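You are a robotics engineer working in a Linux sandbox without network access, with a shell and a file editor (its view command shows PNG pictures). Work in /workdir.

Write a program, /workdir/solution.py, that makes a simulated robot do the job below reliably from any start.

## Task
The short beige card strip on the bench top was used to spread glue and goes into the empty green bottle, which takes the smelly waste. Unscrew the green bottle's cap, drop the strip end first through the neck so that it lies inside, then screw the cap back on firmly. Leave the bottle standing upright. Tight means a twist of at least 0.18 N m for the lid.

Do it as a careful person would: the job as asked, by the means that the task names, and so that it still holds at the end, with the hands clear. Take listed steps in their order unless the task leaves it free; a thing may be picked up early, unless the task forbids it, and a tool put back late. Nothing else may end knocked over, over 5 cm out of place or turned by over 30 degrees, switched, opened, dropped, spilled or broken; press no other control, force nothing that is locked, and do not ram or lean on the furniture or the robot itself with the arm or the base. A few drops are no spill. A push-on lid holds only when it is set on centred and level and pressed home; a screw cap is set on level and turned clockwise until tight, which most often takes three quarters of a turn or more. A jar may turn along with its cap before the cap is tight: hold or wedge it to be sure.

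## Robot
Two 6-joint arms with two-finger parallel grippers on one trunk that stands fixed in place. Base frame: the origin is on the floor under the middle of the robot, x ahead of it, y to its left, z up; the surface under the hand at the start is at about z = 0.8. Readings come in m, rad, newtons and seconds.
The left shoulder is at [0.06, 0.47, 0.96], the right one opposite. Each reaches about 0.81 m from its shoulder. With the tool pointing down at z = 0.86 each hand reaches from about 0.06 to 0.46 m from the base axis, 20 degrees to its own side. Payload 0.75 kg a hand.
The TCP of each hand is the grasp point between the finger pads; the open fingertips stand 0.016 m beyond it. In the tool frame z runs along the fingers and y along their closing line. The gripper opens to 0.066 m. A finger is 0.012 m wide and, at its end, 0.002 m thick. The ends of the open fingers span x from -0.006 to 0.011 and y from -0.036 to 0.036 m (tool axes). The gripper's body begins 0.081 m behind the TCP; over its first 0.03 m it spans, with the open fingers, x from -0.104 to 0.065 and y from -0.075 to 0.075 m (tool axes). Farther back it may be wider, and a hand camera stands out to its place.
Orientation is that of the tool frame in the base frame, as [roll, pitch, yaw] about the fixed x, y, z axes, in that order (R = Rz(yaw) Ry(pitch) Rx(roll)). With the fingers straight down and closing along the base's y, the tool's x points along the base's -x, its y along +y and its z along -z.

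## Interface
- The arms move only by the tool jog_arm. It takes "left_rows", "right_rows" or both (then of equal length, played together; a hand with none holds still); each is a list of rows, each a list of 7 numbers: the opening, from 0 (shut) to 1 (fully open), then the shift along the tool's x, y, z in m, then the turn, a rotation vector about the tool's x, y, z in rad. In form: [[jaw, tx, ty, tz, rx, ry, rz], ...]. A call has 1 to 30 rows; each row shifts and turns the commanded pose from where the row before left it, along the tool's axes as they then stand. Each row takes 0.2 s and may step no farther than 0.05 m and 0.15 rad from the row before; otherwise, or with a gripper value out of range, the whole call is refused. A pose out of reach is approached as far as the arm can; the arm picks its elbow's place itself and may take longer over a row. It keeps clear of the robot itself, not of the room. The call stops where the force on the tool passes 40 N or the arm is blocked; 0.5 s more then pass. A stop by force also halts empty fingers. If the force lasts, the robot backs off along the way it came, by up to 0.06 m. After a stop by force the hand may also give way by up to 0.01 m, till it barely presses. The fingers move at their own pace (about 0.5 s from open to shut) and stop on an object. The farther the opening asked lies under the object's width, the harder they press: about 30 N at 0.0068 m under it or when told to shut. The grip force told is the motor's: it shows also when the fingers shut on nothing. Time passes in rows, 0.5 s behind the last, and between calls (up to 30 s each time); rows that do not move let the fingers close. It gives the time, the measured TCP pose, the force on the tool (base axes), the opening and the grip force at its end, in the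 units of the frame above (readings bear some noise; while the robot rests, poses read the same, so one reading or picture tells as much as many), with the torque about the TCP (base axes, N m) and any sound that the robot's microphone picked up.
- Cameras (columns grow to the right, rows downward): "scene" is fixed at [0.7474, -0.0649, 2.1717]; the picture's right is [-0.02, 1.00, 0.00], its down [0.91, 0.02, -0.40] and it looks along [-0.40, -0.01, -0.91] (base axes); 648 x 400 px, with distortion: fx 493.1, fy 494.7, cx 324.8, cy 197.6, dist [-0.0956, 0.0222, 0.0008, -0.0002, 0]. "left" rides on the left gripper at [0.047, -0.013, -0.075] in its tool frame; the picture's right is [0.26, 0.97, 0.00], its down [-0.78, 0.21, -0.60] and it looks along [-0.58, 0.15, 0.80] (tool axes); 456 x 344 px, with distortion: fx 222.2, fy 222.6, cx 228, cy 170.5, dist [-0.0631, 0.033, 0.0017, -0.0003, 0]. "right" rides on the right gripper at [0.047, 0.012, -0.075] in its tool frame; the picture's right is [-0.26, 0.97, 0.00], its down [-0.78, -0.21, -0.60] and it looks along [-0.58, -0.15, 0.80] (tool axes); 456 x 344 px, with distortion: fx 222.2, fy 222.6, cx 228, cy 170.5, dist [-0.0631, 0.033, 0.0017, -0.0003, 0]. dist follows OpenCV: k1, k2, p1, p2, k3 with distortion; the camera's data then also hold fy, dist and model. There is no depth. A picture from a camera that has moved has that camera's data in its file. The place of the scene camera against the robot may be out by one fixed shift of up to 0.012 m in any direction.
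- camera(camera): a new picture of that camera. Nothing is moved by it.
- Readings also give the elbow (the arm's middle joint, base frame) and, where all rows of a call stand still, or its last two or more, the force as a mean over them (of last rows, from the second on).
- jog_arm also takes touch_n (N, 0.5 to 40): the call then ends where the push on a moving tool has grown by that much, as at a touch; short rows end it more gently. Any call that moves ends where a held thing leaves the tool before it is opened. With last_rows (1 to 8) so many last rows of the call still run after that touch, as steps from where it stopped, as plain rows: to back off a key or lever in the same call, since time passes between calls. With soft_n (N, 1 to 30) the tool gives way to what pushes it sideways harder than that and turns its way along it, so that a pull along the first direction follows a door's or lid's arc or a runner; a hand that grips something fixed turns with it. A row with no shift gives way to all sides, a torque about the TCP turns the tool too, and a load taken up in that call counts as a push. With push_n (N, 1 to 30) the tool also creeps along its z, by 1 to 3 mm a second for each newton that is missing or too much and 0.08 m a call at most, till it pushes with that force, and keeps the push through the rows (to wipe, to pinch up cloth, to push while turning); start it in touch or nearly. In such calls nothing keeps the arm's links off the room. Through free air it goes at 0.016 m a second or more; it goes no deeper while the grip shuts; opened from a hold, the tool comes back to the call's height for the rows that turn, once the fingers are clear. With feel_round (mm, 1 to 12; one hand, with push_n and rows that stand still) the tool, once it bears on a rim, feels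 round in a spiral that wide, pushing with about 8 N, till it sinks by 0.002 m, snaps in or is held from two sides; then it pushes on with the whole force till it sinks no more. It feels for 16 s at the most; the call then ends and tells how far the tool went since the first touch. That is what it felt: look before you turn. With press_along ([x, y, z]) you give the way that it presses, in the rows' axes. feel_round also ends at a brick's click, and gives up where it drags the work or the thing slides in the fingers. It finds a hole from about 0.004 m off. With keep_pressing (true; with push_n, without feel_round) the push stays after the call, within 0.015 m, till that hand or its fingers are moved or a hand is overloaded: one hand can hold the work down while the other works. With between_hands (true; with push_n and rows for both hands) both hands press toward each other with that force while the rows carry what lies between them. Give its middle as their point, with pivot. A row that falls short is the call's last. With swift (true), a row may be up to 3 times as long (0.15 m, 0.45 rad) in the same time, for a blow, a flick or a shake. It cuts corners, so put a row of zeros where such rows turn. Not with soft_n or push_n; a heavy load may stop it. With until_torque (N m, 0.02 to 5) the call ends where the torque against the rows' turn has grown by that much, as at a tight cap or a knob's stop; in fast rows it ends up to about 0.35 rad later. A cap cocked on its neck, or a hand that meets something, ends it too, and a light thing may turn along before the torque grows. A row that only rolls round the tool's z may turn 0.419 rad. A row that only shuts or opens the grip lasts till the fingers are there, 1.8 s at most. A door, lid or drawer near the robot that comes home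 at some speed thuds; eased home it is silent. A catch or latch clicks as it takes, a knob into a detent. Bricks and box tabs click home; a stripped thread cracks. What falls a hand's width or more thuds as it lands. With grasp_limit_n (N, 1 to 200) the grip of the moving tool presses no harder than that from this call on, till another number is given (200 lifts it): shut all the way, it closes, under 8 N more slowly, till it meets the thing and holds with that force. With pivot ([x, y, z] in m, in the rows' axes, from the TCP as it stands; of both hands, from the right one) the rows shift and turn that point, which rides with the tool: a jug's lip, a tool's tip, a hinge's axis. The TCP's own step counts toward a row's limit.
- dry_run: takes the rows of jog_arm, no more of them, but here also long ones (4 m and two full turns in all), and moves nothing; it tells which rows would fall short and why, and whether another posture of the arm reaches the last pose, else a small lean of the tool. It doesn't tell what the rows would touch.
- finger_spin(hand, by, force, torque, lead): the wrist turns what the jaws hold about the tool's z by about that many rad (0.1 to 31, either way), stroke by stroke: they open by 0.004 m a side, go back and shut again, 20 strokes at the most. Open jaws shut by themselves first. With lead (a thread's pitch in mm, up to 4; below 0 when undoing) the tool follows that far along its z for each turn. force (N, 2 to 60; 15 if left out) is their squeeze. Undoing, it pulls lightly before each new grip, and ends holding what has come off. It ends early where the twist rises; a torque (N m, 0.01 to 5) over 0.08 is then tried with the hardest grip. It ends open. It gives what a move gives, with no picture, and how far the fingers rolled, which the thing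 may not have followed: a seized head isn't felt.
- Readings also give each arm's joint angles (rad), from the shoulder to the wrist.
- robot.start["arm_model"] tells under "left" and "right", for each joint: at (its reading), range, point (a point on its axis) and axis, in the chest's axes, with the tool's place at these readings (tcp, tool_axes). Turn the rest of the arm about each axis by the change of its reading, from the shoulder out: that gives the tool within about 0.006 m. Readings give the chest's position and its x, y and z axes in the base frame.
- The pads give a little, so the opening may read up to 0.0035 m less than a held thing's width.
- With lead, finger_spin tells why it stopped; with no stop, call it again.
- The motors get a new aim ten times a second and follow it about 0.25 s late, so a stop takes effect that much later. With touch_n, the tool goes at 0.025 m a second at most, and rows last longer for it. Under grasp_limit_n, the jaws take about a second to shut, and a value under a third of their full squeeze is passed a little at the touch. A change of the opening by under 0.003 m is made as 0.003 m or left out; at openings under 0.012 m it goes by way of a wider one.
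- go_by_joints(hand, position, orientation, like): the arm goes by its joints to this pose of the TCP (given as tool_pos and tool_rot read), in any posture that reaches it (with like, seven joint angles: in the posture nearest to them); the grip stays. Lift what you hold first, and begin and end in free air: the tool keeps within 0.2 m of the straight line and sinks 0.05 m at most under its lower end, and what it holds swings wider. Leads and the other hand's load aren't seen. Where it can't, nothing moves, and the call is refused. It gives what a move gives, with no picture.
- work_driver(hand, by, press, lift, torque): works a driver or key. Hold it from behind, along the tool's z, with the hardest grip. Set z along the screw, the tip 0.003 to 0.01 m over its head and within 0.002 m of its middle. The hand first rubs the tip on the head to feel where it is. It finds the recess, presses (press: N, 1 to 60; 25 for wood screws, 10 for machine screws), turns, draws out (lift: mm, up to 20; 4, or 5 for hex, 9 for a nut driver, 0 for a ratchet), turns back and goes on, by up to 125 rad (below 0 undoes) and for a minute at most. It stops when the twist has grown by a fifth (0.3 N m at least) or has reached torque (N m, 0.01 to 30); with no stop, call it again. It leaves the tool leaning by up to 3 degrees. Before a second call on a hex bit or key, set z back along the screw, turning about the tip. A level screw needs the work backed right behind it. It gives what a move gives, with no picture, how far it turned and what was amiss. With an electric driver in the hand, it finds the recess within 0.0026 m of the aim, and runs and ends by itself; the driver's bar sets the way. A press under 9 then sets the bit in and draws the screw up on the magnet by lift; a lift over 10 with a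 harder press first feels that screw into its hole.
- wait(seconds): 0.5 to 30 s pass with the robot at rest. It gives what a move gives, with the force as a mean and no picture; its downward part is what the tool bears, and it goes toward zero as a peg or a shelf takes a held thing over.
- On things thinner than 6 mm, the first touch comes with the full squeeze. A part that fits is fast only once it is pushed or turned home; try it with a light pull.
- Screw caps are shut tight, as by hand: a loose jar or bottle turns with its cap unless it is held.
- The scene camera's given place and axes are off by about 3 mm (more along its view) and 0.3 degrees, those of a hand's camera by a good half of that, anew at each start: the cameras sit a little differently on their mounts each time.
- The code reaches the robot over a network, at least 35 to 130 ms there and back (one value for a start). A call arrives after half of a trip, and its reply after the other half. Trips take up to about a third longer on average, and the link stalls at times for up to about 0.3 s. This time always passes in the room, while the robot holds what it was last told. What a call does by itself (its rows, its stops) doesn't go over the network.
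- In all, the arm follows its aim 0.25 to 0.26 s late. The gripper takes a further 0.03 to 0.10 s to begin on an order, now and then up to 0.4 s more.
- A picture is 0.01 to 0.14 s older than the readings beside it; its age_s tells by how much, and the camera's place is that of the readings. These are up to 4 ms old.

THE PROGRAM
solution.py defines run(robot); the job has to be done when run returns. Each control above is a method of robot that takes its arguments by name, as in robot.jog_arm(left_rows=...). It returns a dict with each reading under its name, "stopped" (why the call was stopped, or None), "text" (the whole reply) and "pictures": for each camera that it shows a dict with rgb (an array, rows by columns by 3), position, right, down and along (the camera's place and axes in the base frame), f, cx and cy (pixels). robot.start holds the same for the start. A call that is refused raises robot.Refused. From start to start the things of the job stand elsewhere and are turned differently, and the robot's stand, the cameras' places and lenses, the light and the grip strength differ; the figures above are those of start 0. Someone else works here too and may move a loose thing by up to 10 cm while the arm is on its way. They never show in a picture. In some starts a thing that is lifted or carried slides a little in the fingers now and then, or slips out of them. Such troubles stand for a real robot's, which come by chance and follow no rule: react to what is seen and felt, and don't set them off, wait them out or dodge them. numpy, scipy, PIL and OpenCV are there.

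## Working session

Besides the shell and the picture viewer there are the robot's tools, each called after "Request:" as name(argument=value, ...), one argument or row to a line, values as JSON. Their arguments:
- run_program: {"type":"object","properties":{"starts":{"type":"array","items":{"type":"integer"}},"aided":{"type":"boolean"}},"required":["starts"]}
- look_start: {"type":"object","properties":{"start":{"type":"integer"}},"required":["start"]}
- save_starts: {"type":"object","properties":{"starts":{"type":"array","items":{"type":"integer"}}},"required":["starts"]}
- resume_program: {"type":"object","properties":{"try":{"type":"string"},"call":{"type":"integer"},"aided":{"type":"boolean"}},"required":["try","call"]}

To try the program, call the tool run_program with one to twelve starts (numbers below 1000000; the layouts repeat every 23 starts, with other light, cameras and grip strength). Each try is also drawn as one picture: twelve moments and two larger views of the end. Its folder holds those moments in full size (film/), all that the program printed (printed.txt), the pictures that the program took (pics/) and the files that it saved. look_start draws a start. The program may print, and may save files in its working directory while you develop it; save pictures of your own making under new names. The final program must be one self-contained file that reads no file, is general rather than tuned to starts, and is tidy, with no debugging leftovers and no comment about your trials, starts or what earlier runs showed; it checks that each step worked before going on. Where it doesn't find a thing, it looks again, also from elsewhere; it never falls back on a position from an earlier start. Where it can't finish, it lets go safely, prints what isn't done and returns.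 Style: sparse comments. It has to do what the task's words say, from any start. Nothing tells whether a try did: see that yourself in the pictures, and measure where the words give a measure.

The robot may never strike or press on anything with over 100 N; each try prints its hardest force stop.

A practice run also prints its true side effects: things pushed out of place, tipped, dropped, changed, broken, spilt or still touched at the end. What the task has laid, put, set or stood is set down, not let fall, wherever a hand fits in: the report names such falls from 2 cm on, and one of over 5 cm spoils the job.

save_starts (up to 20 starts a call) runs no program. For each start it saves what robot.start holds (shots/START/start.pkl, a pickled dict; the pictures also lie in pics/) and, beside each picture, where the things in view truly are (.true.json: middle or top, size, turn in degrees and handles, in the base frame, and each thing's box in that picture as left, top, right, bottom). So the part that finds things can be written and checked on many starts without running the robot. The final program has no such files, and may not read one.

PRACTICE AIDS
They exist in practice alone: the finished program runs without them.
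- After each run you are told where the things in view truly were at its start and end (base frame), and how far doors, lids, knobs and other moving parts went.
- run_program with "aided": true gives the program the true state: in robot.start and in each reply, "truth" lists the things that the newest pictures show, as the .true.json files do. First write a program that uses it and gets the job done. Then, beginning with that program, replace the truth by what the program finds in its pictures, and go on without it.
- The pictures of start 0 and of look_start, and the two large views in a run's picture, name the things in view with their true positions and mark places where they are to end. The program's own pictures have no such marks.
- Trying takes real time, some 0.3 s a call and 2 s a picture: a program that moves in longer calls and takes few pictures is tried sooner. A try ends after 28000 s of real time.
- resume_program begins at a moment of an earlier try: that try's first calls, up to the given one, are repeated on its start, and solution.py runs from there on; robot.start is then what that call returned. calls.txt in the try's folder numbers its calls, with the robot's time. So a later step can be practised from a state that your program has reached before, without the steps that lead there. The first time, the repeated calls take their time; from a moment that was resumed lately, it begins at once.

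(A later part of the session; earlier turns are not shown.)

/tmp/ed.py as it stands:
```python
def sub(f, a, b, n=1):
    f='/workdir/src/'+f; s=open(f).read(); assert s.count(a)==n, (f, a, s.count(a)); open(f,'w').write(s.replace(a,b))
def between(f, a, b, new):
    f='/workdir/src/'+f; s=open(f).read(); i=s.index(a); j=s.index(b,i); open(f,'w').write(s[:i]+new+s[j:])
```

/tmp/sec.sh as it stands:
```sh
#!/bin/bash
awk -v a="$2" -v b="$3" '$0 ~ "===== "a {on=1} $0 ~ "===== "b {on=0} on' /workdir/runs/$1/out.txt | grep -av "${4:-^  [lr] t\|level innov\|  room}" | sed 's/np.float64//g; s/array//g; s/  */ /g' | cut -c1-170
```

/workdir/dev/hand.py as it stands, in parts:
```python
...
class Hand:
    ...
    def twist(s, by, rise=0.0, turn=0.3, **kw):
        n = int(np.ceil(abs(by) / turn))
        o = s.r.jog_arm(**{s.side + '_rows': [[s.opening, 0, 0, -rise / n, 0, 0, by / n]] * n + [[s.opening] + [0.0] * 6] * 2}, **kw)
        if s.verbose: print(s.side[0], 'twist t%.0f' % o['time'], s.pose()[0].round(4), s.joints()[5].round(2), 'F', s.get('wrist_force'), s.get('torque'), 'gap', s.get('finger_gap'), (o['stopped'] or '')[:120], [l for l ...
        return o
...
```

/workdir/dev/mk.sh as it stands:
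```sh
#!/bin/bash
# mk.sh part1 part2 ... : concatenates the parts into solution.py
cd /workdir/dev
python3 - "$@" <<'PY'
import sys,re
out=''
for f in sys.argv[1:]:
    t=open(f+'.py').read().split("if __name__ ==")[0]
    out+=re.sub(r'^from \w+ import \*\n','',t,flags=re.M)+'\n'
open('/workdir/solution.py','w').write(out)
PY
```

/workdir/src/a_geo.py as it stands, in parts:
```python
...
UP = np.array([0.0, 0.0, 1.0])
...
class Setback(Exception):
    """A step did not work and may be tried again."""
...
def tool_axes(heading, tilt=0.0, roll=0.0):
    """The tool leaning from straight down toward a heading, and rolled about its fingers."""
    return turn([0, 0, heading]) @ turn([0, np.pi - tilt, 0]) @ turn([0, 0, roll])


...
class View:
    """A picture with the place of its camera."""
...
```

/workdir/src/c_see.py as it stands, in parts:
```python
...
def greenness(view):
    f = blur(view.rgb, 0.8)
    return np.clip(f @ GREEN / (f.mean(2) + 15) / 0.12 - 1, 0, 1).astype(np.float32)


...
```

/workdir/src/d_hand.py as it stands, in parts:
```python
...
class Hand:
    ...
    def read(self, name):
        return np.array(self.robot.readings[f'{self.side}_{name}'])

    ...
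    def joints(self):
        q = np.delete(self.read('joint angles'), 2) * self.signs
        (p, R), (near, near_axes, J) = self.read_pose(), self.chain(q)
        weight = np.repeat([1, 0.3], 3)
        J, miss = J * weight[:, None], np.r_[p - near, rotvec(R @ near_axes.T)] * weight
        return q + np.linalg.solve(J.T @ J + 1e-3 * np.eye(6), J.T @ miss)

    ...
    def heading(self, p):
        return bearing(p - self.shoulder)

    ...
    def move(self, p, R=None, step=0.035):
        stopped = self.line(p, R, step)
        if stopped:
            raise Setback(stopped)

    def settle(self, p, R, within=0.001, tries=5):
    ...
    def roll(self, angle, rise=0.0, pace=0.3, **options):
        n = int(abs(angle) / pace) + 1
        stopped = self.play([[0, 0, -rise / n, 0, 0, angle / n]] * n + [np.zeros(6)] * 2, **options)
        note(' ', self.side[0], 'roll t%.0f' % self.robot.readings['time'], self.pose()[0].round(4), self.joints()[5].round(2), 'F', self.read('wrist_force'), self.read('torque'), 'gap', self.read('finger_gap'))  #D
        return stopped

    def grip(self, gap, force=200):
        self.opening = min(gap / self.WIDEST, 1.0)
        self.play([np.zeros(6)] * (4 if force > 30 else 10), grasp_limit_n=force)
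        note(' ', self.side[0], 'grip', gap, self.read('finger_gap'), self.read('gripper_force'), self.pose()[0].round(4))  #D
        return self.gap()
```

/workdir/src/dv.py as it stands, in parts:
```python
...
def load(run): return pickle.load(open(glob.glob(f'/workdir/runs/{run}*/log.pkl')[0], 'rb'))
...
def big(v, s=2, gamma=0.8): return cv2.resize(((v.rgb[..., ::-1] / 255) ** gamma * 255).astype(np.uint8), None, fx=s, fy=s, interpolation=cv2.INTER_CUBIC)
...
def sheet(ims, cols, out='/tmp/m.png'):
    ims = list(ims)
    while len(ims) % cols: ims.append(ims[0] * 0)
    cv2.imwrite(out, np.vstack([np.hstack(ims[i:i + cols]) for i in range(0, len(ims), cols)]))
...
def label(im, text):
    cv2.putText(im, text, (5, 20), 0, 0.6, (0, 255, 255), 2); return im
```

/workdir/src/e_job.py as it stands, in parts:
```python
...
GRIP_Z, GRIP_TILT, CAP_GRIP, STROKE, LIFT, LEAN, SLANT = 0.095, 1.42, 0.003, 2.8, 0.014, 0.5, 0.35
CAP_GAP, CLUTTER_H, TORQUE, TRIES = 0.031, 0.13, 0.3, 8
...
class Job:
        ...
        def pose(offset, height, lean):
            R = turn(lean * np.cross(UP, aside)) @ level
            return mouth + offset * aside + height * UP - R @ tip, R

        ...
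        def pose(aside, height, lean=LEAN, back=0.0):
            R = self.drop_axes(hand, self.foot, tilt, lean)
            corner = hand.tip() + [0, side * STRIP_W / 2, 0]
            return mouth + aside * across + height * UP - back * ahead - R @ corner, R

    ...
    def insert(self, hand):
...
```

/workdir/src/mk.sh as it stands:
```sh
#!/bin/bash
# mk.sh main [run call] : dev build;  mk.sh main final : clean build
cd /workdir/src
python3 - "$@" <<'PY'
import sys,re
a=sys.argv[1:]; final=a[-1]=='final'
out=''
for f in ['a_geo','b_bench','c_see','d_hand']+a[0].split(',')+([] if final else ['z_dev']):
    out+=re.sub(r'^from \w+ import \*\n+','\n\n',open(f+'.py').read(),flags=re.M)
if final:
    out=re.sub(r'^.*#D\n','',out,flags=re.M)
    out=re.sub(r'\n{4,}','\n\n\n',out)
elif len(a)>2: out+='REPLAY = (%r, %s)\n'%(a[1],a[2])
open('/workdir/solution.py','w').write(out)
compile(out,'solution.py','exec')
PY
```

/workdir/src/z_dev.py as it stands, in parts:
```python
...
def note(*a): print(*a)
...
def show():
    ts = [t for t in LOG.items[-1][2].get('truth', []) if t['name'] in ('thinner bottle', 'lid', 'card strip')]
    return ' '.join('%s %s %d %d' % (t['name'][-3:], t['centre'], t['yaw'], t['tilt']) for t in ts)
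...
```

```bash
cd /workdir/src && cat > /tmp/e2.py <<'EOF'
import sys; sys.path.insert(0,'/tmp')
from ed import *
between('e_job.py', "    def tighten(self, mouth):", "    # The strip\n", '''    def bears_twist(self):
        """Turns the cap on in small steps till the wrist, at rest, reads the full twist."""
        for _ in range(10):
            self.left.roll(0.015)
            if self.left.read('torque')[2] > TORQUE:
                return True
        return False

    def tighten(self, mouth):
        hand, turned = self.left, 0.0
        for _ in range(4):
            hand.grip(0.042)
            hand.roll(-STROKE - hand.joints()[5])
            hand.settle(mouth + 0.009 * UP, tool_axes(hand.heading(mouth), 0, -STROKE))
            if abs(hand.grip(0) - CAP_GAP) > 0.003:
                raise Setback('the fingers missed the cap')
            hand.move(hand.pose()[0] - 0.002 * UP)
            begin = hand.joints()[5]
            stopped = hand.roll(STROKE - begin, rise=-0.004, pace=0.2, until_torque=TORQUE)
            turned += hand.joints()[5] - begin
            if stopped and self.bears_twist():
                note('TURNED', np.degrees(turned).round(), hand.read('torque'), self.right.read('torque'), show())  #D
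                if turned < 3.5:
                    raise Setback(f'the cap binds after only {np.degrees(turned):.0f} degrees')
                print(f'The cap bears {hand.read("torque")[2]:.2f} N m after {np.degrees(turned):.0f} degrees.')
                return
        raise Setback('the cap does not get tight')

''')
EOF
python3 /tmp/e2.py && ./mk.sh e_job; cd ..; /tmp/sec.sh 037_start24 'drop_strip 0' 'drop_strip 1' '  room'; /tmp/sec.sh 037_start4 'drop_strip 0' 'drop_strip 1' '^  [lr] t\|  room'
```

```text
===== drop_strip 0
 r t116 [ 0.2696 -0.4497 1.1311] err [-0.4 0.3 1.1] [ 0.6 -0.6 0.3] F [ 1. 0.9 -8.9] gap 0.0659 q [ 0.1 -0.5 1.8 -0. 1.8 0.1]
 #62 pic scene tle [0.315, 0.147, 0.901] -159 0 rip [0.48, -0.053, 0.801] 123 0 lid [0.366, 0.36, 0.808] 31 0
strip [((0.0), ([ 0.4903, -0.0536, 0.8 ]), 123), ((35.2), ([0.5694, 0.097 , 0.8 ]), 115)]
plan 1.7 ('right', ([ 0.55, -0.83, -0. ]), (0.45), 0.66) [0.326 0.148 0.8 ] [0.326 0.148 0.8 ]
 r grip 0.04 0.0401 0.1 [ 0.2693 -0.4499 1.1316]
 r t122 [ 0.3713 -0.1735 1.042 ] err [ 3.2 -1.7 -8. ] [-0.6 0.4 -0.2] F [-11.1 -11.7 -6.6] gap 0.0401 q [ 0.8 0.2 1.4 -0. 1.5 0. ]
 #65 pic right tle [0.315, 0.147, 0.901] -159 0 rip [0.48, -0.053, 0.801] 123 0 lid [0.366, 0.36, 0.808] 31 0
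right level innov [ 0. -1.4 -1.8] [-0.2 0.1 -0. ] chi 4 [-0.4 -0.1 -0.1 1.7 -0.5 -0.1] [ 9.7 1.2 -4.8]
strip [((0.1), ([ 0.4912, -0.0525, 0.8 ]), 123)]
 r t128 [ 0.4546 -0.0247 0.8821] err [-1.3 1.1 0.4] [ 0.1 0.5 -0. ] F [-14.4 -28.5 -1.6] gap 0.0401 q [ 1.1 1. 0.7 -0.7 1.5 1.7]
 #67 pic right tle [0.315, 0.147, 0.901] -159 0 rip [0.48, -0.053, 0.801] 123 0 lid [0.366, 0.36, 0.808] 31 0
right level innov [ 2.6 -5.2 2.5] [0.4 0.1 0.1] chi 17 [-0.9 -0.2 -0.2 1.6 -0.3 -0.6] [ 7.8 2.8 -5.5]
strip [((0.0), ([ 0.4888, -0.0517, 0.8 ]), 122)]
 r t130 [ 0.4692 -0.0336 0.8545] err [-0.2 0.7 1.5] [-0.1 -0.1 0.2] F [4.1 6.9 5.2] gap 0.0401 q [ 1. 1. 0.8 -0.7 1.4 1.7]
 #69 pic right tle [0.315, 0.147, 0.901] -159 0 rip [0.48, -0.053, 0.801] 123 0 lid [0.366, 0.36, 0.808] 31 0
strip [((0.0), ([ 0.4886, -0.0521, 0.8 ]), 122)]
 r t131 [ 0.4806 -0.0416 0.8268] err [ 1. -0.6 -2.4] [-0.1 -0.2 -0.1] F [4.7 8.5 3.2] gap 0.0401 q [ 1. 1. 0.8 -0.7 1.4 1.7]
 r t132 [ 0.4789 -0.042 0.8306] err [-0.8 -1.1 1.3] [0.1 0.1 0. ] F [ 9.4 14.7 -6.3] gap 0.0401 q [ 1. 1. 0.8 -0.7 1.4 1.7]
 r t134 [ 0.4792 -0.0411 0.829 ] err [-0.5 -0.2 -0.3] [ 0.1 0.3 -0.5] F [-11.4 -18. 3.4] gap 0.0401 q [ 1. 1. 0.8 -0.7 1.4 1.7]
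 r t135 [ 0.4809 -0.0423 0.8172] err [ 1.2 -1.4 -3. ] [-0.6 -0.1 0.1] F [-3.9 -6.1 4.6] gap 0.0401 q [ 1. 1.1 0.8 -0.7 1.4 1.7]
 nudge [-0. -0. -0.0025] [ 0.481 -0.042 0.8153] [-3.1 -5.7 3.1]
 nudge [-0. -0. -0.0025] [ 0.4811 -0.0419 0.8137] [ -7.9 -11.4 5.4]
 nudge [-0. -0. -0.0025] [ 0.4811 -0.0418 0.8137] [ -9.1 -13. 7.3]
 nudge [-0. -0. -0.0025] [ 0.4812 -0.0416 0.8137] [-11.3 -15.9 8.9]
 nudge [-0. -0. -0.0025] [ 0.4813 -0.0414 0.8136] [-14.3 -18.8 11.5]
 nudge [-0. -0. -0.0025] [ 0.4815 -0.0414 0.8134] [-18.2 -23.4 12.3]
 nudge [0. 0. 0.0081] [ 0.4814 -0.0414 0.8134] [-5.2 -2.7 8.3]
 r grip 0 0.0386 3.8 [ 0.4811 -0.0418 0.8134]
 nudge [0. 0. 0.002] [ 0.4811 -0.0418 0.8134] [ 8.4 19.5 7.9]
 r grip 0 0.0296 4.7 [ 0.4804 -0.0421 0.8138]
 nudge [0. 0. 0.002] [ 0.4804 -0.042 0.8138] [1.8 7.7 4.9]
 r grip 0 0.0 0.9 [ 0.4803 -0.0417 0.8139]
Setback in drop_strip: the fingers missed the strip
===== drop_strip 0
 #49 pic scene tle [0.251, 0.161, 0.901] 11 0 rip [0.381, 0.07, 0.801] -86 0 lid [0.321, 0.353, 0.808] -154 0
strip [((0.0), ([0.3837, 0.0738, 0.8 ]), 94), ((31.5), ([0.5182, 0.0979, 0.8 ]), 150)]
plan 0.2 ('right', ([-0.06, 1. , 0. ]), (-0.15), 0.52) [0.255 0.165 0.8 ] [0.255 0.165 0.8 ]
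 r grip 0.04 0.0396 0.0 [ 0.2655 -0.4518 1.1281]
 #52 pic right tle [0.251, 0.161, 0.901] 11 0 rip [0.381, 0.07, 0.801] -86 0 lid [0.321, 0.353, 0.808] -154 0
right level innov [1.2 0.7 1.2] [-0.1 0.3 -0.1] chi 1 [ 0.2 0.1 0. 0.2 1.2 -3.3] [7.2 1.4 1.6]
strip [((0.0), ([0.3835, 0.0742, 0.8 ]), 94)]
 #54 pic right tle [0.251, 0.161, 0.901] 11 0 rip [0.381, 0.07, 0.801] -86 0 lid [0.321, 0.353, 0.808] -154 0
right level innov [ 1.4 0. -0.9] [-0. 0.3 0.3] chi 1 [ 0.2 0.1 -0.1 0.2 1.3 -3.2] [7.6 1.1 1.2]
strip [((0.0), ([0.3837, 0.0745, 0.8 ]), 94)]
 #56 pic right tle [0.251, 0.161, 0.901] 11 0 rip [0.324, 0.099, 0.801] -91 0 lid [0.321, 0.353, 0.808] -154 0
strip [((0.8), ([0.3259, 0.1005, 0.8 ]), 93)]
Setback in drop_strip: the strip is not where it was
```

```bash
cd /workdir; /tmp/sec.sh 037_start24 'drop_strip 1' 'screw_on' | head -8; python3 - <<'EOF'
import sys; sys.path.insert(0,'/workdir/src')
from dv import *
log=load('037_start24')
for i in range(69,90):
    n,k,o=log[i]
    print(i,n,o.get('time'),[(t['centre'],t['yaw']) for t in o.get('truth',[]) if t['name']=='card strip'], o.get('right_finger_gap'))
EOF
```

```text
===== drop_strip 1
 r grip 0.066 0.0659 0.1 [ 0.4801 -0.0423 0.8143]
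 #91 pic scene tle [0.315, 0.147, 0.901] -159 0 rip [0.498, 0.004, 0.801] 124 0 lid [0.366, 0.36, 0.808] 31 0
scene bottle [0.328 0.157 0.8 ] 1.0
 #92 pic scene tle [0.315, 0.147, 0.901] -159 0 rip [0.498, 0.004, 0.801] 124 0 lid [0.366, 0.36, 0.808] 31 0
strip [((0.0), ([0.5083, 0.0039, 0.8 ]), 124)]
plan 8.8 ('left', ([ 0.56, -0.83, -0. ]), (0.6), 0.52) [0.328 0.157 0.8 ] [0.308 0.1 0.8 ]
 r grip 0.066 0.0659 0.0 [ 0.2687 -0.4505 1.1317]
69 camera None [([0.48, -0.053, 0.801], 123.0)] None
70 jog_arm 131.1 [([0.498, 0.004, 0.801], 124.0)] 0.0401
71 jog_arm 132.3 [([0.498, 0.004, 0.801], 124.0)] 0.0401
72 jog_arm 133.5 [([0.498, 0.004, 0.801], 124.0)] 0.0401
73 jog_arm 135.1 [([0.498, 0.004, 0.801], 124.0)] 0.0401
74 jog_arm 136.2 [([0.498, 0.004, 0.801], 124.0)] 0.0401
75 jog_arm 137.4 [([0.498, 0.004, 0.801], 124.0)] 0.0403
76 jog_arm 138.6 [([0.498, 0.004, 0.801], 124.0)] 0.0405
77 jog_arm 139.7 [([0.498, 0.004, 0.801], 124.0)] 0.0409
78 jog_arm 140.9 [([0.498, 0.004, 0.801], 124.0)] 0.041
79 jog_arm 142.1 [([0.498, 0.004, 0.801], 124.0)] 0.0414
80 jog_arm 143.7 [([0.498, 0.004, 0.801], 124.0)] 0.0412
81 jog_arm 151.1 [([0.498, 0.004, 0.801], 124.0)] 0.0386
82 jog_arm 152.2 [([0.498, 0.004, 0.801], 124.0)] 0.0386
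83 jog_arm 154.8 [([0.498, 0.004, 0.801], 124.0)] 0.0296
84 jog_arm 156.0 [([0.498, 0.004, 0.801], 124.0)] 0.0293
85 jog_arm 158.5 [([0.498, 0.004, 0.801], 124.0)] 0.0
86 jog_arm 160.7 [([0.498, 0.004, 0.801], 124.0)] 0.0659
87 jog_arm 163.1 [([0.498, 0.004, 0.801], 124.0)] 0.0659
88 jog_arm 168.6 [([0.498, 0.004, 0.801], 124.0)] 0.0659
89 jog_arm 172.8 [([0.498, 0.004, 0.801], 124.0)] 0.0659
```

Request:
run_program(
  starts=[100,101,102,103,104,105,106,107,108,109,110,111],
  aided=true,
)

```text
start 100: the program ran to its end; ended at 381 s after 201 calls; force stops 0; side effects: none; picture: runs/039_start100/film.png
truly, at the start (base frame, m): thinner bottle middle [0.353, 0.153, 0.901], turned 138.0 degrees; card strip middle [0.47, 0.105, 0.801], turned 108.0 degrees; lid middle [0.353, 0.153, 0.998], turned 138.0 degrees; lasting margin middle [0.571, -0.348, 0.9], its own corners [[0.64, -0.32, 0.887], [0.522, -0.319, 0.914], [0.522, -0.372, 0.914], [0.64, -0.387, 0.887]], 44% lying open; bench stove knob middle [0.55, 0.358, 0.858], turned to 0.0 degrees (shut 0.0, open 150.0)
truly, at the end (base frame, m): thinner bottle middle [0.352, 0.157, 0.901], turned 144.0 degrees; lid middle [0.352, 0.157, 0.999], turned 142.0 degrees; lasting margin middle [0.571, -0.348, 0.9], its own corners [[0.64, -0.32, 0.887], [0.522, -0.319, 0.914], [0.522, -0.372, 0.914], [0.64, -0.387, 0.887]], 44% lying open; bench stove knob middle [0.55, 0.358, 0.858], turned to 0.0 degrees (shut 0.0, open 150.0); lasting margin middle [0.571, -0.202, 0.901], its own corners [[0.64, -0.163, 0.887], [0.522, -0.178, 0.915], [0.522, -0.231, 0.916], [0.64, -0.23, 0.887]], 49% lying open
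truly, parts that move: bench stove knob turns from 0 (shut) to 150 (open) degrees: 0 at the start, 0 to 0 on the way, 0 at the end
Setback in unscrew: the bottle slid in the fingers
 SOUND heard: thud
 TURNED 241.0 [0.51 0.16 0.38] [ 0.05 -0.13 -0.3 ] tle [0.293, 0.054, 0.902] 145 0 rip [0.293, 0.055, 0.812] -32 15 lid [0.293, 0.054, 0.999] 143 0
 Done: the strip is in the bottle and the cap is on tight.

start 101: the program ran to its end; ended at 448 s after 216 calls; force stops 0; side effects: none; picture: runs/039_start101/film.png
truly, at the start (base frame, m): thinner bottle middle [0.403, 0.086, 0.901], turned -37.0 degrees; card strip middle [0.401, 0.004, 0.801], turned 164.0 degrees; lid middle [0.403, 0.086, 0.998], turned -37.0 degrees; lasting margin middle [0.571, -0.348, 0.9], its own corners [[0.64, -0.32, 0.887], [0.522, -0.319, 0.914], [0.522, -0.372, 0.914], [0.64, -0.387, 0.887]], 44% lying open
truly, at the end (base frame, m): thinner bottle middle [0.405, 0.087, 0.901], turned -40.0 degrees; lasting margin middle [0.571, -0.348, 0.9], its own corners [[0.64, -0.32, 0.887], [0.522, -0.319, 0.914], [0.522, -0.372, 0.914], [0.64, -0.387, 0.887]], 44% lying open; lid middle [0.405, 0.087, 0.998], turned -39.0 degrees; bench stove knob middle [0.55, 0.358, 0.858], turned to 0.0 degrees (shut 0.0, open 150.0)
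truly, parts that move: bench stove knob turns from 0 (shut) to 150 (open) degrees: 0 at the start, 0 to 0 on the way, 0 at the end; pincer handle turns from 0 (shut) to 42 (open) degrees: 10 at the start, 10 to 10 on the way, 10 at the end
SOUND heard: thud
 Setback in drop_strip: the strip is not seen in the bottle
 Setback in drop_strip: the card strip is not in sight
 TURNED 239.0 [0.17 0.39 0.43] [ 0.28 -0.3  -0.32] tle [0.298, 0.146, 0.902] -29 0 lid [0.298, 0.146, 0.999] -28 0
 Not done: the strip is not known to be in the bottle

start 102: the program ran to its end; ended at 331 s after 168 calls; force stops 0; side effects: none; picture: runs/039_start102/film.png
truly, at the start (base frame, m): thinner bottle middle [0.361, 0.089, 0.901], turned -116.0 degrees; card strip middle [0.406, -0.13, 0.801], turned -106.0 degrees; lasting margin middle [0.521, -0.348, 0.9], its own corners [[0.59, -0.32, 0.887], [0.472, -0.319, 0.914], [0.472, -0.372, 0.914], [0.59, -0.387, 0.887]], 44% lying open; bench stove knob middle [0.5, 0.358, 0.858], turned to 0.0 degrees (shut 0.0, open 150.0); lid middle [0.361, 0.089, 0.998], turned -116.0 degrees; lasting margin middle [0.521, -0.202, 0.901], its own corners [[0.59, -0.163, 0.887], [0.472, -0.178, 0.915], [0.472, -0.231, 0.916], [0.59, -0.23, 0.887]], 49% lying open; shoe on its last middle [0.59, -0.349, 0.853], turned 180.0 degrees; pincer handle middle [0.58, -0.485, 0.809], turned to 10.0 degrees (shut 0.0, open 42.0)
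truly, at the end (base frame, m): thinner bottle middle [0.363, 0.093, 0.901], turned -116.0 degrees; lasting margin middle [0.521, -0.348, 0.9], its own corners [[0.59, -0.32, 0.887], [0.472, -0.319, 0.914], [0.472, -0.372, 0.914], [0.59, -0.387, 0.887]], 44% lying open; bench stove knob middle [0.5, 0.358, 0.858], turned to 0.0 degrees (shut 0.0, open 150.0); lid middle [0.363, 0.093, 0.999], turned -109.0 degrees; lasting margin middle [0.521, -0.202, 0.901], its own corners [[0.59, -0.163, 0.887], [0.472, -0.178, 0.915], [0.472, -0.231, 0.916], [0.59, -0.23, 0.887]], 49% lying open; shoe on its last middle [0.59, -0.349, 0.853], turned 180.0 degrees; pincer handle middle [0.58, -0.485, 0.809], turned to 10.0 degrees (shut 0.0, open 42.0); pincers middle [0.578, -0.506, 0.809], turned 9.0 degrees
truly, parts that move: bench stove knob turns from 0 (shut) to 150 (open) degrees: 0 at the start, 0 to 0 on the way, 0 at the end; pincer handle turns from 0 (shut) to 42 (open) degrees: 10 at the start, 10 to 10 on the way, 10 at the end
SOUND heard: thud
 TURNED 240.0 [-0.19 -0.36  0.4 ] [-0.25  0.05 -0.3 ] tle [0.364, 0.093, 0.902] -116 0 rip [0.363, 0.093, 0.811] 77 13 lid [0.364, 0.092, 0.999] -109 0
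 Done: the strip is in the bottle and the cap is on tight.

start 103: the program ran to its end; ended at 426 s after 221 calls; force stops 0; side effects: none; picture: runs/039_start103/film.png
truly, at the start (base frame, m): thinner bottle middle [0.479, 0.224, 0.901], turned 169.0 degrees; card strip middle [0.432, -0.058, 0.801], turned 158.0 degrees; lid middle [0.479, 0.224, 0.998], turned 169.0 degrees; lasting margin middle [0.571, -0.298, 0.9], its own corners [[0.64, -0.27, 0.887], [0.522, -0.269, 0.914], [0.522, -0.322, 0.914], [0.64, -0.337, 0.887]], 44% lying open
truly, at the end (base frame, m): thinner bottle middle [0.48, 0.226, 0.901], turned 169.0 degrees; lid middle [0.48, 0.226, 0.998], turned 171.0 degrees; bench stove knob middle [0.55, 0.408, 0.858], turned to 0.0 degrees (shut 0.0, open 150.0); lasting margin middle [0.571, -0.298, 0.9], its own corners [[0.64, -0.27, 0.887], [0.522, -0.269, 0.914], [0.522, -0.322, 0.914], [0.64, -0.337, 0.887]], 44% lying open
truly, parts that move: bench stove knob turns from 0 (shut) to 150 (open) degrees: 0 at the start, 0 to 0 on the way, 0 at the end; pincer handle turns from 0 (shut) to 42 (open) degrees: 10 at the start, 10 to 10 on the way, 10 at the end
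SOUND heard: thud
 TURNED 243.0 [-0.17 -0.18  0.41] [ 0.29 -0.24 -0.23] tle [0.337, 0.133, 0.903] 148 1 rip [0.336, 0.132, 0.813] -128 163 lid [0.338, 0.135, 1.0] 150 1
 Done: the strip is in the bottle and the cap is on tight.

start 104: the program ran to its end; ended at 438 s after 227 calls; force stops 0; side effects: none; picture: runs/039_start104/film.png
truly, at the start (base frame, m): thinner bottle middle [0.416, 0.278, 0.901], turned -65.0 degrees; card strip middle [0.345, -0.037, 0.801], turned 88.0 degrees; lid middle [0.416, 0.278, 0.998], turned -65.0 degrees; lasting margin middle [0.571, -0.348, 0.9], its own corners [[0.64, -0.32, 0.887], [0.522, -0.319, 0.914], [0.522, -0.372, 0.914], [0.64, -0.387, 0.887]], 44% lying open; bench stove knob middle [0.55, 0.358, 0.858], turned to 0.0 degrees (shut 0.0, open 150.0)
truly, at the end (base frame, m): thinner bottle middle [0.416, 0.28, 0.901], turned -66.0 degrees; lid middle [0.416, 0.28, 0.999], turned -56.0 degrees; lasting margin middle [0.571, -0.348, 0.9], its own corners [[0.64, -0.32, 0.887], [0.522, -0.319, 0.914], [0.522, -0.372, 0.914], [0.64, -0.387, 0.887]], 44% lying open; bench stove knob middle [0.55, 0.358, 0.858], turned to 0.0 degrees (shut 0.0, open 150.0)
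truly, parts that move: bench stove knob turns from 0 (shut) to 150 (open) degrees: 0 at the start, 0 to 0 on the way, 0 at the end; pincer handle turns from 0 (shut) to 42 (open) degrees: 10 at the start, 10 to 10 on the way, 10 at the end
Setback in drop_strip: the strip slipped out of the fingers
 SOUND heard: thud
 TURNED 242.0 [0.29 0.15 0.33] [ 0.02 -0.16 -0.26] tle [0.362, 0.114, 0.902] -87 0 rip [0.362, 0.113, 0.812] 35 164 lid [0.363, 0.114, 0.999] -78 0
 Done: the strip is in the bottle and the cap is on tight.

start 105: the program ran to its end; ended at 546 s after 277 calls; force stops 0; side effects: none; picture: runs/039_start105/film.png
truly, at the start (base frame, m): thinner bottle middle [0.464, 0.296, 0.901], turned 153.0 degrees; card strip middle [0.472, -0.073, 0.801], turned -43.0 degrees; lid middle [0.464, 0.296, 0.998], turned 153.0 degrees; lasting margin middle [0.571, -0.298, 0.9], its own corners [[0.64, -0.27, 0.887], [0.522, -0.269, 0.914], [0.522, -0.322, 0.914], [0.64, -0.337, 0.887]], 44% lying open; bench stove knob middle [0.55, 0.408, 0.858], turned to 0.0 degrees (shut 0.0, open 150.0)
truly, at the end (base frame, m): thinner bottle middle [0.461, 0.299, 0.901], turned 153.0 degrees; lid middle [0.461, 0.299, 0.999], turned 133.0 degrees; bench stove knob middle [0.55, 0.408, 0.858], turned to 0.0 degrees (shut 0.0, open 150.0); lasting margin middle [0.571, -0.298, 0.9], its own corners [[0.64, -0.27, 0.887], [0.522, -0.269, 0.914], [0.522, -0.322, 0.914], [0.64, -0.337, 0.887]], 44% lying open
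truly, parts that move: bench stove knob turns from 0 (shut) to 150 (open) degrees: 0 at the start, 0 to 0 on the way, 0 at the end; pincer handle turns from 0 (shut) to 42 (open) degrees: 10 at the start, 10 to 10 on the way, 10 at the end
SOUND heard: thud
 Setback in drop_strip: the strip is not seen in the bottle
 Setback in drop_strip: the card strip is not in sight
 Setback in screw_on: the cap sits badly in the fingers
 TURNED 239.0 [0.47 0.33 0.31] [ 0.22 -0.33 -0.27] tle [0.349, 0.134, 0.902] 128 1 lid [0.35, 0.135, 0.999] 108 1
 Not done: the strip is not known to be in the bottle

start 106: the program ran to its end; ended at 458 s after 222 calls; force stops 0; side effects: none; picture: runs/039_start106/film.png
truly, at the start (base frame, m): thinner bottle middle [0.464, 0.057, 0.901], turned 140.0 degrees; card strip middle [0.453, -0.122, 0.801], turned -49.0 degrees; lasting margin middle [0.571, -0.348, 0.9], its own corners [[0.64, -0.32, 0.887], [0.522, -0.319, 0.914], [0.522, -0.372, 0.914], [0.64, -0.387, 0.887]], 44% lying open; bench stove knob middle [0.55, 0.358, 0.858], turned to 0.0 degrees (shut 0.0, open 150.0)
truly, at the end (base frame, m): thinner bottle middle [0.465, 0.055, 0.901], turned 139.0 degrees; lasting margin middle [0.571, -0.348, 0.9], its own corners [[0.64, -0.32, 0.887], [0.522, -0.319, 0.914], [0.522, -0.372, 0.914], [0.64, -0.387, 0.887]], 44% lying open; bench stove knob middle [0.55, 0.358, 0.858], turned to 0.0 degrees (shut 0.0, open 150.0)
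truly, parts that move: bench stove knob turns from 0 (shut) to 150 (open) degrees: 0 at the start, 0 to 0 on the way, 0 at the end; pincer handle turns from 0 (shut) to 42 (open) degrees: 10 at the start, 10 to 10 on the way, 10 at the end
Setback in drop_strip: the strip is not where it was
 SOUND heard: thud
 Setback in drop_strip: the strip is not seen in the bottle
 Setback in drop_strip: the card strip is not in sight
 TURNED 243.0 [-0.19  0.02  0.31] [-0.06 -0.03 -0.22] tle [0.355, 0.134, 0.902] 151 1 lid [0.354, 0.135, 0.999] 154 1
 Not done: the strip is not known to be in the bottle

start 107: the program ran to its end; ended at 573 s after 296 calls; force stops 0; side effects: none; picture: runs/039_start107/film.png
truly, at the start (base frame, m): thinner bottle middle [0.348, 0.21, 0.901], turned 55.0 degrees; card strip middle [0.461, -0.115, 0.801], turned -105.0 degrees; lid middle [0.348, 0.21, 0.998], turned 55.0 degrees; lasting margin middle [0.571, -0.348, 0.9], its own corners [[0.64, -0.32, 0.887], [0.522, -0.319, 0.914], [0.522, -0.372, 0.914], [0.64, -0.387, 0.887]], 44% lying open; bench stove knob middle [0.55, 0.358, 0.858], turned to 0.0 degrees (shut 0.0, open 150.0)
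truly, at the end (base frame, m): thinner bottle middle [0.347, 0.215, 0.901], turned 57.0 degrees; lid middle [0.347, 0.215, 0.999], turned 62.0 degrees; lasting margin middle [0.571, -0.348, 0.9], its own corners [[0.64, -0.32, 0.887], [0.522, -0.319, 0.914], [0.522, -0.372, 0.914], [0.64, -0.387, 0.887]], 44% lying open; bench stove knob middle [0.55, 0.358, 0.858], turned to 0.0 degrees (shut 0.0, open 150.0)
truly, parts that move: bench stove knob turns from 0 (shut) to 150 (open) degrees: 0 at the start, 0 to 0 on the way, 0 at the end; pincer handle turns from 0 (shut) to 42 (open) degrees: 10 at the start, 10 to 10 on the way, 10 at the end
Setback in drop_strip: the strip is not where it was
 Setback in drop_strip: stopped in row 4 (right hand): the held thing left the tool; the commanded pose is now the measured one
 Setback in drop_strip: stopped in row 4 (right hand): the held thing left the tool; the commanded pose is now the measured one
 Setback in drop_strip: the strip sits badly in the fingers
 SOUND heard: thud
 TURNED 239.0 [ 0.21 -0.04  0.37] [-0.04 -0.13 -0.22] tle [0.319, 0.134, 0.902] 56 0 rip [0.319, 0.135, 0.812] 82 165 lid [0.32, 0.134, 0.999] 61 0
 Done: the strip is in the bottle and the cap is on tight.

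start 108: the program ran to its end; ended at 437 s after 238 calls; force stops 0; side effects: none; picture: runs/039_start108/film.png
truly, at the start (base frame, m): thinner bottle middle [0.441, 0.25, 0.901], turned -148.0 degrees; card strip middle [0.366, -0.08, 0.801], turned -92.0 degrees; lid middle [0.441, 0.25, 0.998], turned -148.0 degrees; lasting margin middle [0.571, -0.348, 0.9], its own corners [[0.64, -0.32, 0.887], [0.522, -0.319, 0.914], [0.522, -0.372, 0.914], [0.64, -0.387, 0.887]], 44% lying open; bench stove knob middle [0.55, 0.358, 0.858], turned to 0.0 degrees (shut 0.0, open 150.0)
truly, at the end (base frame, m): thinner bottle middle [0.444, 0.253, 0.901], turned -155.0 degrees; lid middle [0.444, 0.253, 0.999], turned -135.0 degrees; lasting margin middle [0.571, -0.348, 0.9], its own corners [[0.64, -0.32, 0.887], [0.522, -0.319, 0.914], [0.522, -0.372, 0.914], [0.64, -0.387, 0.887]], 44% lying open; bench stove knob middle [0.55, 0.358, 0.858], turned to 0.0 degrees (shut 0.0, open 150.0); lasting margin middle [0.571, -0.202, 0.901], its own corners [[0.64, -0.163, 0.887], [0.522, -0.178, 0.915], [0.522, -0.231, 0.916], [0.64, -0.23, 0.887]], 49% lying open
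truly, parts that move: bench stove knob turns from 0 (shut) to 150 (open) degrees: 0 at the start, 0 to 0 on the way, 0 at the end; pincer handle turns from 0 (shut) to 42 (open) degrees: 10 at the start, 10 to 10 on the way, 10 at the end
Setback in drop_strip: the strip is not where it was
 SOUND heard: thud
 TURNED 241.0 [-0.09 -0.13  0.36] [ 0.39 -0.28 -0.26] tle [0.359, 0.135, 0.902] -173 1 rip [0.358, 0.136, 0.812] 44 15 lid [0.36, 0.136, 0.999] -154 1
 Done: the strip is in the bottle and the cap is on tight.

start 109: the program ran to its end; ended at 525 s after 283 calls; force stops 0; side effects: none; picture: runs/039_start109/film.png
truly, at the start (base frame, m): thinner bottle middle [0.402, 0.26, 0.901], turned -12.0 degrees; card strip middle [0.436, 0.084, 0.801], turned 111.0 degrees; lid middle [0.402, 0.26, 0.998], turned -12.0 degrees; lasting margin middle [0.571, -0.348, 0.9], its own corners [[0.64, -0.32, 0.887], [0.522, -0.319, 0.914], [0.522, -0.372, 0.914], [0.64, -0.387, 0.887]], 44% lying open; bench stove knob middle [0.55, 0.358, 0.858], turned to 0.0 degrees (shut 0.0, open 150.0)
truly, at the end (base frame, m): thinner bottle middle [0.404, 0.26, 0.901], turned -8.0 degrees; lid middle [0.404, 0.26, 0.999], turned -9.0 degrees; lasting margin middle [0.571, -0.348, 0.9], its own corners [[0.64, -0.32, 0.887], [0.522, -0.319, 0.914], [0.522, -0.372, 0.914], [0.64, -0.387, 0.887]], 44% lying open; bench stove knob middle [0.55, 0.358, 0.858], turned to 0.0 degrees (shut 0.0, open 150.0); lasting margin middle [0.571, -0.202, 0.901], its own corners [[0.64, -0.163, 0.887], [0.522, -0.178, 0.915], [0.522, -0.231, 0.916], [0.64, -0.23, 0.887]], 49% lying open
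truly, parts that move: bench stove knob turns from 0 (shut) to 150 (open) degrees: 0 at the start, 0 to 0 on the way, 0 at the end; pincer handle turns from 0 (shut) to 42 (open) degrees: 10 at the start, 10 to 10 on the way, 10 at the end
Setback in drop_strip: the strip is not where it was
 Setback in drop_strip: the fingers missed the strip
 SOUND heard: thud
 TURNED 241.0 [-0.23 -0.05  0.35] [ 0.31 -0.22 -0.19] tle [0.318, 0.145, 0.902] -29 0 rip [0.317, 0.145, 0.812] 35 164 lid [0.319, 0.146, 0.999] -30 0
 Done: the strip is in the bottle and the cap is on tight.

start 110: the program ran to its end; ended at 408 s after 213 calls; force stops 0; side effects: none; picture: runs/039_start110/film.png
truly, at the start (base frame, m): thinner bottle middle [0.39, 0.116, 0.901], turned -130.0 degrees; card strip middle [0.492, -0.026, 0.801], turned -97.0 degrees; lid middle [0.39, 0.116, 0.998], turned -130.0 degrees; lasting margin middle [0.571, -0.348, 0.9], its own corners [[0.64, -0.32, 0.887], [0.522, -0.319, 0.914], [0.522, -0.372, 0.914], [0.64, -0.387, 0.887]], 44% lying open; bench stove knob middle [0.55, 0.358, 0.858], turned to 0.0 degrees (shut 0.0, open 150.0)
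truly, at the end (base frame, m): thinner bottle middle [0.395, 0.117, 0.901], turned -131.0 degrees; lid middle [0.395, 0.117, 0.999], turned -126.0 degrees; lasting margin middle [0.571, -0.348, 0.9], its own corners [[0.64, -0.32, 0.887], [0.522, -0.319, 0.914], [0.522, -0.372, 0.914], [0.64, -0.387, 0.887]], 44% lying open; bench stove knob middle [0.55, 0.358, 0.858], turned to 0.0 degrees (shut 0.0, open 150.0); lasting margin middle [0.571, -0.202, 0.901], its own corners [[0.64, -0.163, 0.887], [0.522, -0.178, 0.915], [0.522, -0.231, 0.916], [0.64, -0.23, 0.887]], 49% lying open
truly, parts that move: bench stove knob turns from 0 (shut) to 150 (open) degrees: 0 at the start, 0 to 0 on the way, 0 at the end; pincer handle turns from 0 (shut) to 42 (open) degrees: 10 at the start, 10 to 10 on the way, 10 at the end
Setback in drop_strip: the fingers missed the strip
 SOUND heard: thud
 Setback in drop_strip: stopped in row 11 (right hand): the held thing left the tool; the commanded pose is now the measured one
 SOUND heard: thud
 TURNED 245.0 [0.18 0.25 0.32] [-0.13 -0.02 -0.16] tle [0.395, 0.117, 0.902] -131 0 rip [0.395, 0.116, 0.812] 26 15 lid [0.396, 0.117, 0.999] -126 0
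 Done: the strip is in the bottle and the cap is on tight.

start 111: the program ran to its end; ended at 431 s after 218 calls; force stops 0; side effects: none; picture: runs/039_start111/film.png
truly, at the start (base frame, m): thinner bottle middle [0.421, 0.093, 0.901], turned -141.0 degrees; card strip middle [0.378, -0.14, 0.801], turned 89.0 degrees; lasting margin middle [0.571, -0.348, 0.9], its own corners [[0.64, -0.32, 0.887], [0.522, -0.319, 0.914], [0.522, -0.372, 0.914], [0.64, -0.387, 0.887]], 44% lying open; bench stove knob middle [0.55, 0.358, 0.858], turned to 0.0 degrees (shut 0.0, open 150.0); lid middle [0.421, 0.093, 0.998], turned -141.0 degrees
truly, at the end (base frame, m): thinner bottle middle [0.422, 0.092, 0.901], turned -141.0 degrees; lasting margin middle [0.571, -0.348, 0.9], its own corners [[0.64, -0.32, 0.887], [0.522, -0.319, 0.914], [0.522, -0.372, 0.914], [0.64, -0.387, 0.887]], 44% lying open; lid middle [0.422, 0.092, 0.999], turned -135.0 degrees; bench stove knob middle [0.55, 0.358, 0.858], turned to 0.0 degrees (shut 0.0, open 150.0)
truly, parts that move: bench stove knob turns from 0 (shut) to 150 (open) degrees: 0 at the start, 0 to 0 on the way, 0 at the end; pincer handle turns from 0 (shut) to 42 (open) degrees: 10 at the start, 10 to 10 on the way, 10 at the end
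SOUND heard: thud
 Setback in drop_strip: the strip is not seen in the bottle
 Setback in drop_strip: the card strip is not in sight
 TURNED 241.0 [-0.39 -0.26  0.36] [-0.39  0.09 -0.25] tle [0.354, 0.116, 0.902] -135 0 lid [0.355, 0.115, 0.999] -129 0
 Not done: the strip is not known to be in the bottle
```

```bash
cd /workdir; for s in 101 105 106 111; do echo == $s; grep -a -A16 "CORNER (0.009" runs/039_start$s/out.txt | grep -av "^  [lr] t\|level innov\|  room" | sed 's/np.float64//g; s/array//g; s/  */ /g' | cut -c1-170; grep -a "^inside" runs/039_start$s/out.txt; done; grep -a "^inside" runs/03[679]*/out.txt | cut -c1-100
```

```text
== 101
CORNER (0.009, -0.018, 0) [ 8.3 -17.3 0.8] tle [0.296, 0.145, 0.901] -26 0 rip [0.298, 0.147, 1.01] 2 89 lid [0.369, 0.343, 0.808] 162 0
 #99 pic right tle [0.296, 0.145, 0.901] -26 0 rip [0.298, 0.147, 1.01] 2 89 lid [0.369, 0.343, 0.808] 162 0
held strip [ 1. 1.7 -4.2] [ 1.4 1.2 -0. ] 0.98 0.98 12
TIP moved [-0.7 -0.1 0.5]
SOUND heard: thud
 r grip 0.04 0.0396 0.1 [0.296 0.1277 1.0221]
 r grip 0.066 0.0655 0.1 [0.2965 0.1273 1.0214]
 #107 pic left tle [0.296, 0.145, 0.901] -26 0 rip [0.304, 0.139, 0.829] 45 90 lid [0.369, 0.343, 0.808] 162 0
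bottle [0.3093 0.1367 0.8 ] 1.0 [0.3083 0.1426 0.8036] [0.3063 0.1428 1.0066] [-0.1 -0.6 0. ] [0.91 0.91] 188
 #109 pic left tle [0.296, 0.145, 0.901] -26 0 rip [0.304, 0.139, 0.829] 45 90 lid [0.369, 0.343, 0.808] 162 0
inside 0 [-0.54 -0.45 -0.52]
inside 0 [-0.55 -0.44 -0.52]
== 105
CORNER (0.009, -0.018, 0) [ 9.2 -16.6 -0.2] tle [0.347, 0.13, 0.901] 127 0 rip [0.347, 0.129, 1.011] 63 91 lid [0.361, 0.35, 0.808] -46 0
 #113 pic right tle [0.347, 0.13, 0.901] 127 0 rip [0.347, 0.129, 1.011] 63 91 lid [0.361, 0.35, 0.808] -46 0
held strip [ 0.7 -1.2 -4.2] [-0.1 0.6 0. ] 0.96 0.96 15
TIP moved [-0.4 -0.3 0. ]
SOUND heard: thud
 r grip 0.04 0.0397 0.1 [0.3435 0.1069 1.0215]
 r grip 0.066 0.0656 0.1 [0.3437 0.1067 1.0215]
 #121 pic left tle [0.347, 0.13, 0.901] 127 0 rip [0.347, 0.129, 0.829] 51 90 lid [0.361, 0.35, 0.808] -46 0
bottle [0.3604 0.1122 0.8 ] 1.0 [0.3587 0.1164 0.8002] [0.357 0.1188 1.0032] [-0.7 -0.5 0. ] [0.91 0.91] 188
 #123 pic left tle [0.347, 0.13, 0.901] 127 0 rip [0.347, 0.129, 0.829] 51 90 lid [0.361, 0.35, 0.808] -46 0
inside 0 [-0.48 -0.39 -0.5 ]
inside 0 [-0.5  -0.39 -0.53]
== 106
CORNER (0.009, -0.018, 0) [ 9.3 -18.4 -0.8] tle [0.355, 0.131, 0.901] 151 0 rip [0.354, 0.132, 1.01] -132 89 lid [0.36, 0.345, 0.808] -23 0
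 #106 pic right tle [0.355, 0.131, 0.901] 151 0 rip [0.354, 0.132, 1.01] -132 89 lid [0.36, 0.345, 0.808] -23 0
held strip [ 0.5 0.4 -0.4] [ 0.6 1.1 -0. ] 0.99 1.0 19
TIP moved [ 0.2 -0.3 0.2]
SOUND heard: thud
 r grip 0.04 0.0396 0.1 [0.3525 0.1125 1.025 ]
 r grip 0.066 0.0656 0.1 [0.3539 0.112 1.0256]
 #114 pic left tle [0.355, 0.131, 0.901] 151 0 rip [0.355, 0.131, 0.829] -133 90 lid [0.36, 0.345, 0.808] -23 0
bottle [0.3701 0.1192 0.8 ] 1.0 [0.3668 0.1258 0.8013] [0.3659 0.1264 1.0043] [-0.2 -0.2 -0. ] [0.91 0.91] 190
inside 0 [-0.53 -0.42 -0.57]
inside 0 [-0.52 -0.42 -0.56]
== 111
CORNER (0.009, -0.018, 0) [ 8.3 -18. -0.6] tle [0.352, 0.115, 0.901] -135 0 rip [0.353, 0.114, 1.009] -92 89 lid [0.361, 0.331, 0.808] 53 0
 #96 pic right tle [0.352, 0.115, 0.901] -135 0 rip [0.353, 0.114, 1.009] -92 89 lid [0.361, 0.331, 0.808] 53 0
held strip [-0.4 1.1 -4.8] [-0.3 0.3 0. ] 0.97 0.97 21
TIP moved [-0.3 0.2 0.2]
SOUND heard: thud
 r grip 0.04 0.0398 0.1 [0.3515 0.1087 1.0232]
 r grip 0.066 0.0656 0.1 [0.3517 0.1084 1.0234]
 #104 pic left tle [0.352, 0.115, 0.901] -135 0 rip [0.353, 0.114, 0.829] -132 90 lid [0.361, 0.331, 0.808] 53 0
bottle [0.3674 0.116 0.8 ] 1.0 [0.364 0.1226 0.8026] [0.3628 0.1226 1.0056] [-0. -0.3 0. ] [0.93 0.93] 188
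 #106 pic left tle [0.352, 0.115, 0.901] -135 0 rip [0.353, 0.114, 0.829] -132 90 lid [0.361, 0.331, 0.808] 53 0
inside 0 [-0.5  -0.39 -0.53]
inside 0 [-0.51 -0.39 -0.53]
runs/036_start28/out.txt:inside 447 [-0.03  0.07 -0.03]
runs/036_start40/out.txt:inside 462 [-0.02  0.1   0.04]
runs/036_start45/out.txt:inside 443 [-0.13 -0.01 -0.12]
runs/036_start6/out.txt:inside 471 [0.13 0.24 0.17]
runs/037_start14/out.txt:inside 418 [-0.13 -0.01 -0.12]
runs/037_start17/out.txt:inside 465 [0.13 0.25 0.16]
runs/037_start24/out.txt:inside 223 [-0.36 -0.27 -0.4 ]
runs/037_start4/out.txt:inside 94 [-0.48 -0.35 -0.49]
runs/037_start44/out.txt:inside 433 [-0.11 -0.   -0.09]
runs/037_start5/out.txt:inside 115 [-0.43 -0.34 -0.43]
runs/039_start100/out.txt:inside 66 [-0.42 -0.33 -0.43]
runs/039_start101/out.txt:inside 0 [-0.54 -0.45 -0.52]
runs/039_start101/out.txt:inside 0 [-0.55 -0.44 -0.52]
runs/039_start102/out.txt:inside 86 [-0.5  -0.41 -0.51]
runs/039_start103/out.txt:inside 461 [0.11 0.22 0.12]
runs/039_start104/out.txt:inside 435 [-0.16 -0.05 -0.15]
runs/039_start105/out.txt:inside 0 [-0.48 -0.39 -0.5 ]
runs/039_start105/out.txt:inside 0 [-0.5  -0.39 -0.53]
runs/039_start106/out.txt:inside 0 [-0.53 -0.42 -0.57]
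runs/039_start106/out.txt:inside 0 [-0.52 -0.42 -0.56]
runs/039_start107/out.txt:inside 118 [-0.38 -0.28 -0.41]
runs/039_start108/out.txt:inside 240 [-0.33 -0.23 -0.31]
runs/039_start109/out.txt:inside 458 [-0.05  0.06 -0.03]
runs/039_start110/out.txt:inside 436 [-0.06  0.05 -0.04]
runs/039_start111/out.txt:inside 0 [-0.5  -0.39 -0.53]
runs/039_start111/out.txt:inside 0 [-0.51 -0.39 -0.53]
```

```bash
cd /workdir; cat > /tmp/t32.py <<'EOF'
import sys,re; sys.path.insert(0,'/workdir/src')
from dv import *
ims=[]
for run in sys.argv[1:]:
    log=load(run); L=open(f'/workdir/runs/{run}/out.txt',errors='ignore').read().split('\n')
    j=[k for k,l in enumerate(L) if l.startswith('inside')][0]
    i=int(re.search(r'#(\d+)',[l for l in L[:j] if ' pic ' in l][-1]).group(1))
    v=View(list(log[i][2]['pictures'].values())[0])
    g=greenness(v); ys,xs=np.nonzero(g>0.9); cx,cy=int(np.median(xs)),int(np.median(ys))
    im=big(v,4,1.0); im=np.pad(im,((200,200),(200,200),(0,0)))[cy*4:cy*4+400,cx*4:cx*4+400].copy()
    ims.append(label(im,run[4:]+' '+L[j][7:11]))
sheet(ims,4)
EOF
python3 /tmp/t32.py 039_start101 039_start105 039_start106 039_start111 039_start100 039_start102 039_start107 037_start4 039_start108 039_start103 039_start104 037_start24
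```

```text
Traceback (most recent call last):
  File "/tmp/t32.py", line 8, in <module>
    v=View(list(log[i][2]['pictures'].values())[0])
           ~~~~~~~~~~~~~~~~~~~~~~~~~~~~~~~~~~~~^^^
IndexError: list index out of range
```

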